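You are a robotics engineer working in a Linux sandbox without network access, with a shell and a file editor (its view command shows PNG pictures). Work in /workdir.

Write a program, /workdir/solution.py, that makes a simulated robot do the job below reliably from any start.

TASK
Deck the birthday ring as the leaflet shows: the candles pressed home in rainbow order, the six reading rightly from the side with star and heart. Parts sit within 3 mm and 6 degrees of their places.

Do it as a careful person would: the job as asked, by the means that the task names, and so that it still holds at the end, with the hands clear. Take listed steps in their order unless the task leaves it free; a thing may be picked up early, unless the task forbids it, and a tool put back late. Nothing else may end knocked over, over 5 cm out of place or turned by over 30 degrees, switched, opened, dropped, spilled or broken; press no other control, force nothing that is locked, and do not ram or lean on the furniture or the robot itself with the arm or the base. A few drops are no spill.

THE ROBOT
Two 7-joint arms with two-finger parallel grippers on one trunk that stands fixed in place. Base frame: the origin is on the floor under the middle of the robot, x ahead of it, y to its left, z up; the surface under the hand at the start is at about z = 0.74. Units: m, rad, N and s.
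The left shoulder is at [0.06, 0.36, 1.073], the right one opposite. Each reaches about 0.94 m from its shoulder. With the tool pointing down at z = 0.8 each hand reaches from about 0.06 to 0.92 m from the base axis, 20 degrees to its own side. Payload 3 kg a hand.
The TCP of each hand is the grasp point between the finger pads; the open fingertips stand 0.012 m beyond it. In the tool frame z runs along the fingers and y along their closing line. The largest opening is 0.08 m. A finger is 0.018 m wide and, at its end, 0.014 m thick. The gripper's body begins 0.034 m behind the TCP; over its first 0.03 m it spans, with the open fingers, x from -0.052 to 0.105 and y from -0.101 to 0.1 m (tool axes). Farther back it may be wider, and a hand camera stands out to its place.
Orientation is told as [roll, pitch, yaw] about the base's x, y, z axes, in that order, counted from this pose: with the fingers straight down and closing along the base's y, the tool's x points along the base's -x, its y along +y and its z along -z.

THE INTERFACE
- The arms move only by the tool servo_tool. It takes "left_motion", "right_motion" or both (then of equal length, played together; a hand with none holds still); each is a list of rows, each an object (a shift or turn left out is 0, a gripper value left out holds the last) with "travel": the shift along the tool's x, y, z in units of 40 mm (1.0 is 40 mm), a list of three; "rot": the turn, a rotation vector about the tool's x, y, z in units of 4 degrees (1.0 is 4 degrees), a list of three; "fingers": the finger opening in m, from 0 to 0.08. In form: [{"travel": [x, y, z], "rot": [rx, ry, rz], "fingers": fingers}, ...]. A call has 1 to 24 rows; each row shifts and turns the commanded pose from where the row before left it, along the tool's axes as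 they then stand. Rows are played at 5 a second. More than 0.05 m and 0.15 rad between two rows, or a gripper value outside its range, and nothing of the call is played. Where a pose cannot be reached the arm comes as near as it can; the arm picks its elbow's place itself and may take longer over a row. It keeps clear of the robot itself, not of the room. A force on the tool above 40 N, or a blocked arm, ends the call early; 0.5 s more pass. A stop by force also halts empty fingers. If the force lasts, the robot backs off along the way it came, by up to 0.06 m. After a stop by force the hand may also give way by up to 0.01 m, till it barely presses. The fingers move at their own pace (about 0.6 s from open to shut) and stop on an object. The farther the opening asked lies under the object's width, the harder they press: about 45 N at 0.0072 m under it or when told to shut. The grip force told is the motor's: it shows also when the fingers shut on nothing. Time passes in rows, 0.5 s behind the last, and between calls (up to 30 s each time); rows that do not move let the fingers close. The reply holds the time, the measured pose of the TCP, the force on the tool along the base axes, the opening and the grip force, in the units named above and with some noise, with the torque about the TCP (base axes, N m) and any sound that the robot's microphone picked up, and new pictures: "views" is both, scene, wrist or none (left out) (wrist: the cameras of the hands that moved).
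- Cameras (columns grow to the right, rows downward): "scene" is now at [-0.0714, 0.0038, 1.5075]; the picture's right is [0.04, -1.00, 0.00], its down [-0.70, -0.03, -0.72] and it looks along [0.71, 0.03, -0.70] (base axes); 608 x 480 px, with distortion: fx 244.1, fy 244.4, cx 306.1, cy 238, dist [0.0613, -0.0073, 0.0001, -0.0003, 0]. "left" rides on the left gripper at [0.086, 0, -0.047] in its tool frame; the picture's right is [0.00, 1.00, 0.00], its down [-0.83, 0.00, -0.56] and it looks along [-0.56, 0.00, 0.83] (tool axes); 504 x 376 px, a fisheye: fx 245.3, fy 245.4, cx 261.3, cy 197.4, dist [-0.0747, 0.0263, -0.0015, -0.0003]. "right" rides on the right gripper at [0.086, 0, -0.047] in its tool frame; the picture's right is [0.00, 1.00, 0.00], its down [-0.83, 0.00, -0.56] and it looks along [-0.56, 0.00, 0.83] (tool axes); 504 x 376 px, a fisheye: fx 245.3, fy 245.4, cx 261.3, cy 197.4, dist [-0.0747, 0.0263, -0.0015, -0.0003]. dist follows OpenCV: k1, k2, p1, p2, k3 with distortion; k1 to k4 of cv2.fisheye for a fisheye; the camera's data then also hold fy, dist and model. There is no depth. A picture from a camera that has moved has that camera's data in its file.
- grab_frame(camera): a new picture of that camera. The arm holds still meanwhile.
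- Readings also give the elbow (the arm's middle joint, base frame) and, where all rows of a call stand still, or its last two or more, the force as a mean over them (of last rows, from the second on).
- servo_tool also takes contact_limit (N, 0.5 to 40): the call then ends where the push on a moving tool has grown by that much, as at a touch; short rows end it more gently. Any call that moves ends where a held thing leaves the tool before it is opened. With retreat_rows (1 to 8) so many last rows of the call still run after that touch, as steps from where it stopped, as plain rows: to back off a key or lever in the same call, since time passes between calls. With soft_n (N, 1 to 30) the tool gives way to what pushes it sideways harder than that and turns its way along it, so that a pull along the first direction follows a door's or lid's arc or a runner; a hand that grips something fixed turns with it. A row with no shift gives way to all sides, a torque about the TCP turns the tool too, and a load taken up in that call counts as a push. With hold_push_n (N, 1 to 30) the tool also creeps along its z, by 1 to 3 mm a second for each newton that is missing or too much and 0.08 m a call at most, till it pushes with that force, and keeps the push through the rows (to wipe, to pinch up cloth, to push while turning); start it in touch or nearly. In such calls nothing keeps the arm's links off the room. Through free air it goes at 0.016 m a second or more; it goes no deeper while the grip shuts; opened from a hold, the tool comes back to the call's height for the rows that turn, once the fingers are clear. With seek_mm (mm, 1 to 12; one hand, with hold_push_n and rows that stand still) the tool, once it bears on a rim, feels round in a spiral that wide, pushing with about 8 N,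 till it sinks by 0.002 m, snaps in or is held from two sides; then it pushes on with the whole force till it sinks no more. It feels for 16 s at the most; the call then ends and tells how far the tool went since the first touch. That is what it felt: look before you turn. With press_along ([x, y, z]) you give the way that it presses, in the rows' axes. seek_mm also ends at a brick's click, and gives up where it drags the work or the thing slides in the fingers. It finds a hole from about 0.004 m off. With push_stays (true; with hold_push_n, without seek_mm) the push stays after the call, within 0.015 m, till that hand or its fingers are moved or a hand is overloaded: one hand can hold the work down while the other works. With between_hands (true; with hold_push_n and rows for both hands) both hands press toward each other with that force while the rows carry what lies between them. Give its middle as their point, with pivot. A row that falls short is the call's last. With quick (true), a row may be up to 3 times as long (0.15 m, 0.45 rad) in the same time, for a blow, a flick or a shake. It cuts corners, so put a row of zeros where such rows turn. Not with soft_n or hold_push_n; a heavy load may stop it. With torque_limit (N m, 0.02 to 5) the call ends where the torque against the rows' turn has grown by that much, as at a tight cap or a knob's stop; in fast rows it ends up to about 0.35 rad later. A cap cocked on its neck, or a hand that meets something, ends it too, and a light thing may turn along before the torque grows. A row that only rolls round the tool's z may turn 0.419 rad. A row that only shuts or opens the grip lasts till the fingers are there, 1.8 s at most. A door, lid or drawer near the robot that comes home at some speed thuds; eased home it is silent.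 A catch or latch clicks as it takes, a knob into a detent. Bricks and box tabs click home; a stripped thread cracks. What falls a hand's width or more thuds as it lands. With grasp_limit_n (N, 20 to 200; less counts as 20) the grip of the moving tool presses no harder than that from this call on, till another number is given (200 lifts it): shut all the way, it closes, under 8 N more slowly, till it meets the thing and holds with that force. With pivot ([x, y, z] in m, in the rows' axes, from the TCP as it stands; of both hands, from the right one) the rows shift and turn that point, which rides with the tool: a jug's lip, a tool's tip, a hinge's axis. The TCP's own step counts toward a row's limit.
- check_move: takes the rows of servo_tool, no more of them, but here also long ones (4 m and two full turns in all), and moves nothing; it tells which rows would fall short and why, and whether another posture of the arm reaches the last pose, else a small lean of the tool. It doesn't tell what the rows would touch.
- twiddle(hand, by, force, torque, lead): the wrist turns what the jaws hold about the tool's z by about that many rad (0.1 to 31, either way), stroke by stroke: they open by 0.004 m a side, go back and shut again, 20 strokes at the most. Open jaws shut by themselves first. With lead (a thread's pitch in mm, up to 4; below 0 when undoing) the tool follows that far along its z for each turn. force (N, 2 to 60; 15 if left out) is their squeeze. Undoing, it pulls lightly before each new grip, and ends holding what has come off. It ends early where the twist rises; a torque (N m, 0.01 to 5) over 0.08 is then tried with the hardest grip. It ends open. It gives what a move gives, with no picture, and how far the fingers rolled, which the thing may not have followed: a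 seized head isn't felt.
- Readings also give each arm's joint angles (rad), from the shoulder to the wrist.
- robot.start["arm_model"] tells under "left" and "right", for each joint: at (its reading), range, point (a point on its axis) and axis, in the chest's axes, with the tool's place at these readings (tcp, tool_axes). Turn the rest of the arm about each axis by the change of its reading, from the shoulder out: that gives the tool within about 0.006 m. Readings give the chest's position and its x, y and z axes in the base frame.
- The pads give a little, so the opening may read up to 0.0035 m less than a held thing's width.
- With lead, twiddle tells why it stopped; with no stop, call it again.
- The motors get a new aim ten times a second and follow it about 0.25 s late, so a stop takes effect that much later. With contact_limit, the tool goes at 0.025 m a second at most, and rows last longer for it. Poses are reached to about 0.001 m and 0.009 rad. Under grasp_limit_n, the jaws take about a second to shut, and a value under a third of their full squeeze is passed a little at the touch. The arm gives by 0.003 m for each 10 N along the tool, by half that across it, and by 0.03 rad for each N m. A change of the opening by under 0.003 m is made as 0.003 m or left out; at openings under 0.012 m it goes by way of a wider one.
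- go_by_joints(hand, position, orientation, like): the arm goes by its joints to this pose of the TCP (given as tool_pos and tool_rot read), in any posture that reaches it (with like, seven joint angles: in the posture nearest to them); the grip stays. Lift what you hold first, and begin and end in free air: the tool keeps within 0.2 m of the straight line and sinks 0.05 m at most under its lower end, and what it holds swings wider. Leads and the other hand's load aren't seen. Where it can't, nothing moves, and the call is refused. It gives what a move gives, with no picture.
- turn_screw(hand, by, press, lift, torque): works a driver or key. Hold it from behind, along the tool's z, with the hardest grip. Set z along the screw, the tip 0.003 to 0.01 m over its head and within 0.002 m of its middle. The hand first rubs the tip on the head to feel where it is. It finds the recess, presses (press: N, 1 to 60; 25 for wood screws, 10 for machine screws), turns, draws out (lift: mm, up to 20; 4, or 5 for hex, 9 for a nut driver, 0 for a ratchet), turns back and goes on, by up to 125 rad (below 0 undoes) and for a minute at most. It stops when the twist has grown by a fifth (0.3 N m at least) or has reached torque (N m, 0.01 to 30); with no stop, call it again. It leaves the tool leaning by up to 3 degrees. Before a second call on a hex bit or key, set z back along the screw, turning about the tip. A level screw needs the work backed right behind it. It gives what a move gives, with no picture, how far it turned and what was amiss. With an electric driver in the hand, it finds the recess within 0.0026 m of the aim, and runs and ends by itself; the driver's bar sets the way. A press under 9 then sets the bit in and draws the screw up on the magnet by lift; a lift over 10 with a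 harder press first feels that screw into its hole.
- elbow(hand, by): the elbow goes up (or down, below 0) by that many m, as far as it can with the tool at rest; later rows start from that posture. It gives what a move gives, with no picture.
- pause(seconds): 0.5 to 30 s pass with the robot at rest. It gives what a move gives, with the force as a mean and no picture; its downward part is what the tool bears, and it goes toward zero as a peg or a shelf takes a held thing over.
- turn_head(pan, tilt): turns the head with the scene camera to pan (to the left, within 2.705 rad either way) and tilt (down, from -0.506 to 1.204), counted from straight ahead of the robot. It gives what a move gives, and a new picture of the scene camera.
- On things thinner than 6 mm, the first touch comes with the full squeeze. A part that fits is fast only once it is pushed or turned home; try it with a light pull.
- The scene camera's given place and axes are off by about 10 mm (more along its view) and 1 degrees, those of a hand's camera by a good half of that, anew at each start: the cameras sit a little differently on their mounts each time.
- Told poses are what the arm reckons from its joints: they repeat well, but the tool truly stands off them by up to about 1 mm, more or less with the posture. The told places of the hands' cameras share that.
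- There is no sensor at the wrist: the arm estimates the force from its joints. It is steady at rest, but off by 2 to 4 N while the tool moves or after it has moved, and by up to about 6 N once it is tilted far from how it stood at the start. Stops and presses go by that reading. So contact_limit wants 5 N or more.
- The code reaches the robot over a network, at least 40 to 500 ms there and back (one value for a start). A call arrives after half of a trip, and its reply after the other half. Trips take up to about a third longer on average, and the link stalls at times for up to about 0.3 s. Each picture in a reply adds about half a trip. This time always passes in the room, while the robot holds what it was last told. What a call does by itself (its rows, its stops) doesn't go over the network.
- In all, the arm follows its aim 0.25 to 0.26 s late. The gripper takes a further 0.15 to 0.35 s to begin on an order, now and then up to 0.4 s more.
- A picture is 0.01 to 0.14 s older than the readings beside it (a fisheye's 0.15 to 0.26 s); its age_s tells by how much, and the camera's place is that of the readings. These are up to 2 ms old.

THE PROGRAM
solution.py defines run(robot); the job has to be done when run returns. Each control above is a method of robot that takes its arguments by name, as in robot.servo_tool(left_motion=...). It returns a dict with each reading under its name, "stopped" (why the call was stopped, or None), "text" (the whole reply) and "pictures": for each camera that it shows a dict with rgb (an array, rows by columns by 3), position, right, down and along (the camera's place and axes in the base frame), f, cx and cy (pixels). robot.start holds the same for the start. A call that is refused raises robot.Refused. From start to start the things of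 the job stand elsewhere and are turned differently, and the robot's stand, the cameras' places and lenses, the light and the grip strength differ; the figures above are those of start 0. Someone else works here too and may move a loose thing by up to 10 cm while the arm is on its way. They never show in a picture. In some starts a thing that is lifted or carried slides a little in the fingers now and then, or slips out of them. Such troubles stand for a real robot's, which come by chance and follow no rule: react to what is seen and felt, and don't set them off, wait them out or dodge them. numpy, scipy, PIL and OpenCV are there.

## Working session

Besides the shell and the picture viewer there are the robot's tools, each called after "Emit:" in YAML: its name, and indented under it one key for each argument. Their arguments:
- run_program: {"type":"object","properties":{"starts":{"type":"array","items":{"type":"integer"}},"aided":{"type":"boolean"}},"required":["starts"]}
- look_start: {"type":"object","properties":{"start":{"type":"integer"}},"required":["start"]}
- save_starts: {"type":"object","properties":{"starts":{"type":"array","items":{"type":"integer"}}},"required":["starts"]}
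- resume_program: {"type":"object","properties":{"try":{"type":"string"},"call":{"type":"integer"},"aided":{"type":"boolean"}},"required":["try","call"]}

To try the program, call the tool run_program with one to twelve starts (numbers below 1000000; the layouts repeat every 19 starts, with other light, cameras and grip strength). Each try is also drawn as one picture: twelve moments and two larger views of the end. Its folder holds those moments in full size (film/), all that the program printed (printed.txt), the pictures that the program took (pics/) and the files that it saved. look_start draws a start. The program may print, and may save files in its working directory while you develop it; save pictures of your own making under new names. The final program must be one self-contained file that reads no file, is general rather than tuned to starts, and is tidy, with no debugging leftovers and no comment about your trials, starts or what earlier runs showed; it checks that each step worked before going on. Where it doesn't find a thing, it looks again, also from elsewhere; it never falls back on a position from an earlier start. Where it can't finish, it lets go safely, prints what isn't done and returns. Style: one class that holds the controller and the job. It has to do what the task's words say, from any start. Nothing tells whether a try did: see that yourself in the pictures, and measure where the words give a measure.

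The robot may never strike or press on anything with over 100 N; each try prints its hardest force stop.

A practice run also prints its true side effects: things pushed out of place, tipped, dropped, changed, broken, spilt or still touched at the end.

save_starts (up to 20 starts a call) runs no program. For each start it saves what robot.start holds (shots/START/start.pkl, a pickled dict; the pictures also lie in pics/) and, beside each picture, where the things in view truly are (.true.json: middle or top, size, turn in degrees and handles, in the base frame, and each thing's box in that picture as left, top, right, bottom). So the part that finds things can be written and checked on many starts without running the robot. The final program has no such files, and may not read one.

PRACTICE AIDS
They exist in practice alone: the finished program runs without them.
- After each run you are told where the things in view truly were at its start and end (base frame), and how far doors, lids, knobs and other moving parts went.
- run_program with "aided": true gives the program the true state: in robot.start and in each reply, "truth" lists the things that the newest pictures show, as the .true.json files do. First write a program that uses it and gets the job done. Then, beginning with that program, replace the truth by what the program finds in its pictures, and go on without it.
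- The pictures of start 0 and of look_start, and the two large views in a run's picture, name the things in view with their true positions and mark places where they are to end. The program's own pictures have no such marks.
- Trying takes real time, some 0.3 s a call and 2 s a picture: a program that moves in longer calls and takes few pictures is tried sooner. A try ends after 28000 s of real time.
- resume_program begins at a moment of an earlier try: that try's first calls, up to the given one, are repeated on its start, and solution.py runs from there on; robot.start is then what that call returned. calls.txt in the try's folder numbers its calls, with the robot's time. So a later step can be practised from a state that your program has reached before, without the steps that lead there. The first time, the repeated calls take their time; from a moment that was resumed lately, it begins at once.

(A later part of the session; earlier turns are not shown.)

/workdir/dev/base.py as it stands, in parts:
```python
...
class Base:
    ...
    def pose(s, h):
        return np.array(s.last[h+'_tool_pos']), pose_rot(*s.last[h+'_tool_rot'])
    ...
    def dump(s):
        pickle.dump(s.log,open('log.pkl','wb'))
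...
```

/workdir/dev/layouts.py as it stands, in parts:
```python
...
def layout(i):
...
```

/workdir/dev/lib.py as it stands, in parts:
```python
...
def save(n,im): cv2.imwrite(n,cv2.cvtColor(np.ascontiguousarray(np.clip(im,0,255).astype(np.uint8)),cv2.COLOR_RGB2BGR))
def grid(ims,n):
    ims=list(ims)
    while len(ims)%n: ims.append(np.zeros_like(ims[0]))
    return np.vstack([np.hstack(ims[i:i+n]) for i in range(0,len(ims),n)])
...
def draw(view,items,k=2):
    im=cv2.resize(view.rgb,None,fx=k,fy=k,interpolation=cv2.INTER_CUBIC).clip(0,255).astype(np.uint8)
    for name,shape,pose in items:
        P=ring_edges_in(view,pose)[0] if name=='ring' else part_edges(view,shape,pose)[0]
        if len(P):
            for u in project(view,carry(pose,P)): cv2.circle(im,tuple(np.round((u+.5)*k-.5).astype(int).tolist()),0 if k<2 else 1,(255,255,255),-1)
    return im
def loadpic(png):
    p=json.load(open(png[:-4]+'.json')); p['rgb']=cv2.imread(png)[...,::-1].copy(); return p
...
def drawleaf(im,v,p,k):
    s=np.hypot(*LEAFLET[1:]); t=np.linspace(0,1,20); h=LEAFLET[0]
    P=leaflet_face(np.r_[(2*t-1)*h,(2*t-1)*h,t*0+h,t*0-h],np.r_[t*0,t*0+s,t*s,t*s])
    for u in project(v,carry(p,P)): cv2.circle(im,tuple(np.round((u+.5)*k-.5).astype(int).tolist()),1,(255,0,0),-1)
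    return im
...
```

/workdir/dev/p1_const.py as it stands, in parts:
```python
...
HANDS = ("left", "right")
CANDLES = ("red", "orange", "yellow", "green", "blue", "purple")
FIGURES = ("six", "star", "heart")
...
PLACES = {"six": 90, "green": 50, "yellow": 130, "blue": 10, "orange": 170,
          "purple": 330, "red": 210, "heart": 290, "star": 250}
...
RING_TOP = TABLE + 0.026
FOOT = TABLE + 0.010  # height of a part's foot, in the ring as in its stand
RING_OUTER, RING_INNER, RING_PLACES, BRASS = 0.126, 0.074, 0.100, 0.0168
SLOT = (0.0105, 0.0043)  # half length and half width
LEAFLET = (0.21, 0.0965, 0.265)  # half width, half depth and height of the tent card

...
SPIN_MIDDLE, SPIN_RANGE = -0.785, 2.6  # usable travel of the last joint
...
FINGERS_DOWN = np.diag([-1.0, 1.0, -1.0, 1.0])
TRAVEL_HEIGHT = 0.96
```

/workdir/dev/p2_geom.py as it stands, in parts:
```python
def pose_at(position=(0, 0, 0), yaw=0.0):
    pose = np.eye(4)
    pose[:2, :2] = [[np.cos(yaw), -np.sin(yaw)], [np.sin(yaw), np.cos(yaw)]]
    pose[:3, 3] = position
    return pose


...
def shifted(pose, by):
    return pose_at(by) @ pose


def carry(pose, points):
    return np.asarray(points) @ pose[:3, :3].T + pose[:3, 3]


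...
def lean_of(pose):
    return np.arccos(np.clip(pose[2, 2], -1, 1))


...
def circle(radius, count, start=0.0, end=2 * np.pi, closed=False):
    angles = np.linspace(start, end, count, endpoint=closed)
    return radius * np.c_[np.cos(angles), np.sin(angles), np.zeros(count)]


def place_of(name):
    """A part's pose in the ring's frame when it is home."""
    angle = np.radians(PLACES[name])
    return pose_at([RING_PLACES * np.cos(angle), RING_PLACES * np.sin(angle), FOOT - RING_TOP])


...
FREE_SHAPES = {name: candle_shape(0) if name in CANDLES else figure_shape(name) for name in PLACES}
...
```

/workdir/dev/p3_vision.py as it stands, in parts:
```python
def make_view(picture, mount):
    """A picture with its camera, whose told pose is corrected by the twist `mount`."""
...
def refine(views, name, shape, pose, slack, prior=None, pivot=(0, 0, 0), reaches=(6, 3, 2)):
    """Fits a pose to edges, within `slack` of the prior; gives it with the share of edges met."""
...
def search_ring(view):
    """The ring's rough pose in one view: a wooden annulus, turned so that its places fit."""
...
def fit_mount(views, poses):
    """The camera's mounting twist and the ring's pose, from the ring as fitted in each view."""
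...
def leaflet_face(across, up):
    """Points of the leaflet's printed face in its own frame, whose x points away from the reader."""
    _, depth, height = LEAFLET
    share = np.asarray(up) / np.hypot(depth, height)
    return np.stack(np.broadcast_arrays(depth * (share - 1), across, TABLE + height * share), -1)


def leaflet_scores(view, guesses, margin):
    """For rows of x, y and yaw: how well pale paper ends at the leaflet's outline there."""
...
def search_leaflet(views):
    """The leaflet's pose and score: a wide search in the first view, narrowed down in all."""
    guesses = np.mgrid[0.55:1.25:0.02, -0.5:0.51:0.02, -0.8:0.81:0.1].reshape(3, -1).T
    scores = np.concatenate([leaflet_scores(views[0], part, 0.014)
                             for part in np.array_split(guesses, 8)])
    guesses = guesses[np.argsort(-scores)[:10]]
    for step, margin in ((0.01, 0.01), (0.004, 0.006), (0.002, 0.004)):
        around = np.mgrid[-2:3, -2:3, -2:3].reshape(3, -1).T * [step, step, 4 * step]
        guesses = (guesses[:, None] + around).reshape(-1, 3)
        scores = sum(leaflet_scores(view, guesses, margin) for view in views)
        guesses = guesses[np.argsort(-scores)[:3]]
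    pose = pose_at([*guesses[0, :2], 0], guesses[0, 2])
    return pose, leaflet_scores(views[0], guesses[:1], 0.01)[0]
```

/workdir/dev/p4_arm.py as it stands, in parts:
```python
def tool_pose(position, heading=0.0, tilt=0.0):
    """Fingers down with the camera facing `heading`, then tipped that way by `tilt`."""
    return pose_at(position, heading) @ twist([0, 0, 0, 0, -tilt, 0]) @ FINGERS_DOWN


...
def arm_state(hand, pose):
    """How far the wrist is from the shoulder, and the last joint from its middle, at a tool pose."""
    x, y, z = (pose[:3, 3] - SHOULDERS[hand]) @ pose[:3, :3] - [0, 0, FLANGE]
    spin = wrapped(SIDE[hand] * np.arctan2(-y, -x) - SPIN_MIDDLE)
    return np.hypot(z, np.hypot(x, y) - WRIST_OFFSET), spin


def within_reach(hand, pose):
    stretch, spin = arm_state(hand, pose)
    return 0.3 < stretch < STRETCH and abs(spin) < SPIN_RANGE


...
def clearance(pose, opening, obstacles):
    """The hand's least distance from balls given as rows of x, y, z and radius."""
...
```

View /workdir/v/a.png

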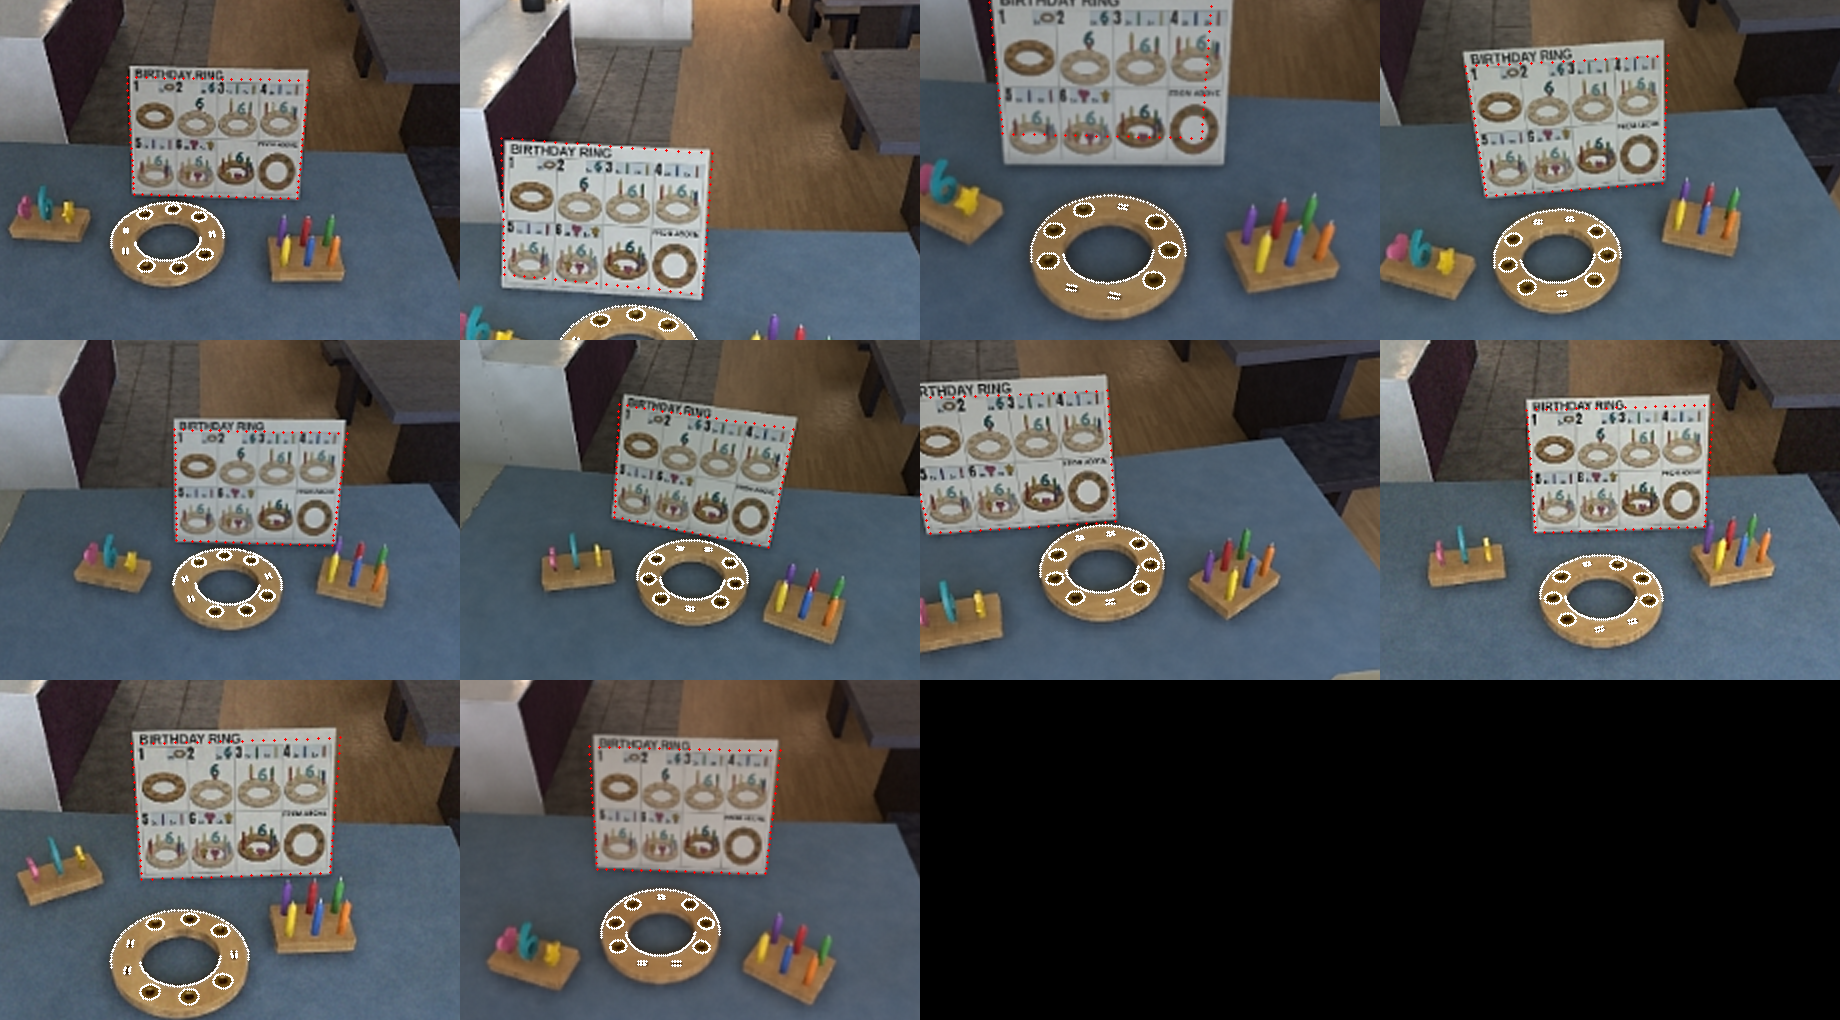

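```bash
cd /workdir; cat > /tmp/a.py <<'E'
exec(open('/workdir/dev/lib.py').read())
from scipy.optimize import minimize
RS=[.02,.02,.02,.02,.02,.1]
L=pickle.load(open('runs/004_start2/log.pkl','rb'))
vs=[make_view(l[2]['pictures']['left'],np.zeros(6)) for l in L if l[0]=='cal' and l[1]=='left']
fits=[refine([v],'ring',None,search_ring(v),RS) for v in vs]; m,r,e=fit_mount(vs,[p for p,_ in fits]); print(m*1000,e)
L3=pickle.load(open('runs/003_start2/log.pkl','rb'))
vs+=[make_view(l[2]['pictures']['left'],m) for l in L3[:9]]
print([t for t in L3[0][2]['truth'] if t['name']=='leaflet'])
def f(x,mg):
    global LEAFLET
    LEAFLET=tuple(x[3:]); return -sum(leaflet_scores(v,x[None,:3],mg)[0] for v in vs)
best=None
for d,h in ((0.1,0.28),(0.08,0.285),(0.12,0.27),(0.09,0.29)):
    x=np.array([0.891-0.0965+d,0.125,np.radians(5),0.21,d,h])
    for mg in (0.008,0.004,0.002):
        x=minimize(f,x,args=(mg,),method='Nelder-Mead',options=dict(initial_simplex=x+np.r_[[np.zeros(6)],np.eye(6)*mg*2],maxiter=400)).x
    print(x*1000,f(x,0.002),np.hypot(*x[4:]))
    if best is None or f(x,.002)<f(best,.002): best=x
f(best,.002)
save('v/a.png',grid([drawleaf(draw(v,[],1),v,pose_at([*best[:2],0],best[2]),1)[::-1,::-1] for v in vs[3:11]],4))
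E
python3 /tmp/a.py
```

```text
[ -2.67   0.56 -17.23  -0.09  -3.76  14.16] [np.float64(0.16224812116362602), np.float64(0.28609750518754745), np.float64(0.2753018891133078), np.float64(0.366566506534332), np.float64(0.20539869992317566), np.float64(0.3741511839343715)]
[{'name': 'leaflet', 'centre': [0.891, 0.125, 0.873], 'size': [0.42, 0.193, 0.265], 'yaw': -85.0, 'tilt': 0, 'foot_top_z': [0.74, 1.005]}]
[908.51 127.47  89.48 208.32 111.7  267.1 ] -2.9266443 0.2895138570881582
[885.58 123.7   81.92 204.86  88.85 302.75] -2.3529596 0.31551871414950916
[933.47 129.37  91.69 213.01 136.48 250.73] -3.507921 0.2854717347925253
[893.86 126.41  78.11 205.67  97.88 302.02] -2.3550007 0.31748879896273813
```

View /workdir/v/a.png

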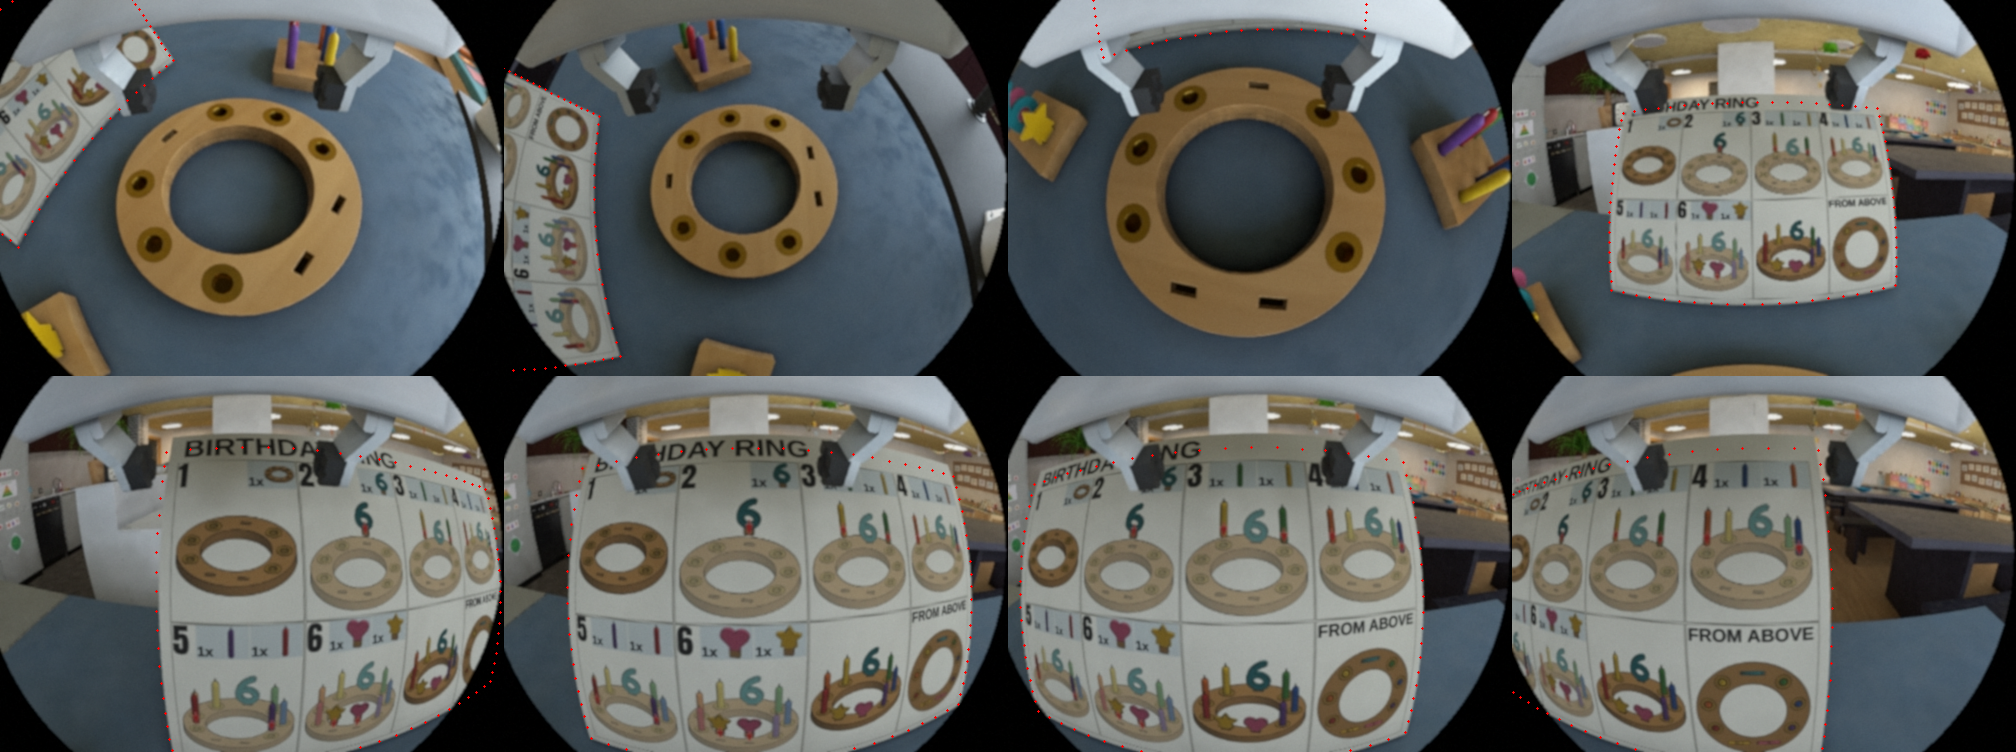

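```bash
cd /workdir; python3 - <<'E'
s=open('dev/p1_const.py').read()
s=s.replace("LEAFLET = (0.21, 0.0965, 0.265)  # half width, half depth and height of the tent card","LEAFLET = (0.21, 0.14, 0.265)  # half width, backward lean and height of the standing sheet")
s=s.replace('''TRAVEL_HEIGHT = 0.96
''','''TRAVEL_HEIGHT = 0.96
OPENING = 0.032
# How far above its foot a standing part is gripped, and a lying figure by its edges.
GRIP_HEIGHT = {**dict.fromkeys(CANDLES, 0.074), "six": 0.076, "star": 0.056, "heart": 0.053}
WAIST = {"six": 0.045, "star": 0.052, "heart": 0.051}
''')
open('dev/p1_const.py','w').write(s)
s=open('dev/p3_vision.py').read()
s=s.replace("depth * (share - 1), across","depth * share, across").replace("np.mgrid[0.55:1.25:0.02,","np.mgrid[0.5:1.15:0.02,")
s=s.replace('''"""Points of the leaflet's printed face in its own frame, whose x points away from the reader."""''','''"""Points of the leaflet's face in its own frame: mid lower edge, x away from the reader."""''')
open('dev/p3_vision.py','w').write(s)
E
cat >> dev/p4_arm.py <<'E'
def part_balls(name, pose):
    if name in CANDLES:
        points, radius = np.linspace([0, 0, 0.0075], [0, 0, 0.0875], 11), 0.0075
    else:
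        points, radius = np.vstack(FREE_SHAPES[name]) * [1, 0, 1], 0.002
        points = points[np.unique(np.round(points / 0.005), axis=0, return_index=True)[1]]
    return np.c_[carry(pose, points), np.full(len(points), radius)]


def ring_balls(pose):
    points = np.vstack([circle(0.087, 40), circle(0.113, 50)]) - [0, 0, 0.013]
    return np.c_[carry(pose, points), np.full(len(points), 0.014)]


def leaflet_balls(pose):
    across, up = np.mgrid[-1:1:15j, 0:1:11j].reshape(2, -1)
    points = leaflet_face(across * LEAFLET[0], up * np.hypot(*LEAFLET[1:]))
    return np.c_[carry(pose, points), np.full(len(points), 0.028)]


def raised(pose):
    return shifted(pose, [0, 0, max(TRAVEL_HEIGHT - pose[2, 3], 0)])


def pose_cost(hand, pose, opening, obstacles):
    """How awkward it is to lower the hand to this pose; infinite where it can't be done."""
    if not (within_reach(hand, pose) and within_reach(hand, raised(pose))):
        return np.inf
    room = min(clearance(pose, opening, obstacles), clearance(raised(pose), opening, obstacles))
    if room < 0.003:
        return np.inf
    stretch, spin = arm_state(hand, pose)
    return (2 * max(1 - room / 0.012, 0) ** 2 + 1.5 * (max(stretch - 0.67, 0) / 0.04) ** 2
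            + 0.1 * abs(spin + SPIN_MIDDLE) + (spin / SPIN_RANGE) ** 8)


def symmetries(name):
    """The turns about its own axis that leave a part looking the same."""
    count = 24 if name in CANDLES else 1 if name == "six" else 2
    return [pose_at(yaw=2 * np.pi * i / count) for i in range(count)]


def best_setting(hand, name, grip, ring, opening, obstacles):
    """The cost and the part's pose in the ring's frame for setting it home with that grip."""
    options = []
    for turn in symmetries(name):
        tool = ring @ place_of(name) @ turn @ grip
        facing = (ring[:3, 3] - tool[:3, 3]) @ tool[:3, 0] / RING_PLACES
        options.append((pose_cost(hand, tool, opening, obstacles) + 0.15 * facing,
                        place_of(name) @ turn))
    return min(options, key=lambda option: option[0])


def plan_transfer(name, pose, ring, obstacles, hands=HANDS):
    """The best hand and grip (the tool's pose in the part's frame) to bring a part home, or None."""
    lying = lean_of(pose) > 0.8
    by_edges = lying and name in FIGURES
    opening = 0.076 if by_edges else OPENING
    point = [0, 0, WAIST[name] if by_edges else GRIP_HEIGHT[name]]
    turns = symmetries(name)[::12] if lying and name in CANDLES else symmetries(name)
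    at_pick = np.vstack([obstacles, part_balls(name, pose)])
    best = None
    for hand in hands:
        for tilt in sorted(np.radians(np.arange(-60, 61, 5)), key=abs):
            for heading in np.pi * (np.arange(2 if name == "six" else 1) + by_edges / 2):
                cost = (0 if lying else tilt / 0.35) ** 2
                if best is not None and cost > best.cost:
                    continue
                grip = tool_pose(point, heading, tilt)
                picks = [pose_cost(hand, pose @ turn @ grip, opening, at_pick) for turn in turns]
                if min(picks) == np.inf:
                    continue
                grip = turns[np.argmin(picks)] @ grip
                cost += min(picks) + best_setting(hand, name, grip, ring, opening, obstacles)[0]
                if cost < (np.inf if best is None else best.cost):
                    best = SimpleNamespace(cost=cost, hand=hand, grip=grip, opening=opening)
    return best


E
cat > /tmp/a.py <<'E'
exec(open('/workdir/dev/lib.py').read())
W={}
for i in range(19):
    f=sorted(glob.glob(f'runs/008_start{i}/pics/*scene.png') or [f'shots/{i}/pics/000_scene.png'])[-1]
    v=make_view(loadpic(f),np.zeros(6)); T=layout(i); l,s=search_leaflet([v])
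    ring=pose_at(T['ring']['centre'][:2]+[RING_TOP],np.radians(T['ring']['yaw']))
    parts={n:pose_at(T[n]['centre'][:2]+[FOOT],np.radians(T[n]['yaw'])) for n in PLACES}
    W[i]=(ring,l,dict(parts))
    tl=T.get('leaflet'); o=f"{i} leaf {l[:2,3]} {s:.2f} "+(f"{(l[:2,3]-tl['centre'][:2]+[.0965,0])*1000}" if tl else '')+' | '; t0=time.time()
    for n in PLACES:
        obs=np.vstack([ring_balls(ring),leaflet_balls(l)]+[part_balls(k,p) for k,p in parts.items() if k!=n])
        p=plan_transfer(n,parts[n],ring,obs)
        if p is None: o+=f' {n} NONE'; parts[n]=ring@place_of(n); continue
        c,pl=best_setting(p.hand,n,p.grip,ring,p.opening,obs); tool=ring@pl@p.grip
        tilt=np.degrees(np.arcsin(tool[2,0]))
        o+=f" {n[:3]} {p.hand[0]}{-tilt:.0f}"+(f"(c{p.cost:.1f} s{arm_state(p.hand,tool)[0]:.3f} r{clearance(tool,p.opening,obs)*1000:.0f})" if p.cost>2.5 else '')
        parts[n]=ring@place_of(n)
    print(o,round(time.time()-t0,1))
pickle.dump(W,open('dev/worlds.pkl','wb'))
E
python3 /tmp/a.py
```

```text
0 leaf [0.94 0.04] 0.98  |  six l-0 gre r-0 yel l15 blu r-0 ora l20 pur r10 red l25 hea l-0 sta l5 0.6
1 leaf [0.89 0.2 ] 0.96  |  six l5 green NONE yel l10 blu l15 ora r5 pur r25(c2.7 s0.700 r35) red r-0 hea l10 sta l-0 0.6
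2 leaf [0.85 0.13] 0.32 [53.5  5. ] |  six l5 gre r-0 yel l-0 blu r-0 ora l5 pur r-0 red l-0 hea l10 sta l-0 0.6
3 leaf [ 0.78 -0.06] 0.71 [19.5 -4. ] |  six r10 gre r-0 yel r-0 blu r-0 ora r-0 pur r-0 red r-0 hea l-0 sta r-0 0.6
4 leaf [ 0.94 -0.13] 0.65  |  six NONE gre r-0 yel r10 blu r-0 ora r20 pur r-0 red r20 hea l-0 sta l5 0.5
5 leaf [0.87 0.11] 0.94  |  six l-5 gre r-0 yel r-0 blu l-0 ora r-0 pur l5 red r-0 hea l-0 sta l10 0.6
6 leaf [0.85 0.04] 0.85 [31.5 12. ] |  six r5 gre r-0 yel r-0 blu r-0 ora r-0 pur r-0 red r-0 hea r10 sta r-0 0.5
7 leaf [ 0.97 -0.1 ] 0.99  |  six l20 gre r10 yel r15 blu r-0 ora r-0 pur r5 red r5 hea l10 sta l10 0.4
8 leaf [0.91 0.03] 0.96  |  six l-15 gre r-0 yel r5 blu r-0 ora r20 pur r5 red r25(c2.7 s0.699 r12) hea l5 sta l15(c3.4 s0.496 r7) 0.7
9 leaf [0.84 0.04] 1.00  |  six l5 gre r-0 yel l-0 blu r-0 ora l-0 pur r-0 red l-0 hea l10 sta l-0 0.5
10 leaf [ 0.9  -0.06] 0.64  |  six l5 gre r-0 yel r-0 blu r-0 ora r-0 pur r-0 red r-0 hea l10 sta l-0 0.4
11 leaf [0.82 0.02] 0.89  |  six l-5 gre r-0 yel l-0 blu l5 ora r-0 pur l-0 red r-0 heart NONE sta l-0 0.5
12 leaf [ 0.81 -0.12] 0.81  |  six r-5 gre r-0 yel r-0 blu r-0 ora r-0 pur r-0 red r-0 hea l-0 sta l5 0.4
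13 leaf [0.87 0.08] 0.78 [  9.5 -12. ] |  six l10 gre r-0 yel l10 blu r-0 ora r5 pur r-0 red r-0 hea l10 sta l-0 0.6
14 leaf [ 0.82 -0.01] 1.00  |  six l-5 gre r-0 yel r-0 blu r-0 ora r-0 pur r-0 red r10 hea l-0 star NONE 0.6
15 leaf [0.84 0.08] 0.74 [-7.5 -1. ] |  six l-0 gre r-0 yel r-0 blu r-0 ora r5 pur r-0 red r5 hea l-0 sta l-0 0.5
16 leaf [0.87 0.19] 0.69  |  six l5 gre r-0 yel r10 blu r-0 ora r20 pur r5 red r25 hea l-0 sta l5 0.5
17 leaf [0.79 0.02] 0.89 [-16.5  29. ] |  six l10 gre r-0 yel r-0 blu r-0 ora r-0 pur r-0 red r-0 hea l10 sta l-0 0.4
18 leaf [0.87 0.14] 0.64 [19.5  9. ] |  six l-5 gre r-0 yel r-0 blu r-0 ora r-0 pur r5 red r5 hea l-0 sta l5 0.4
```

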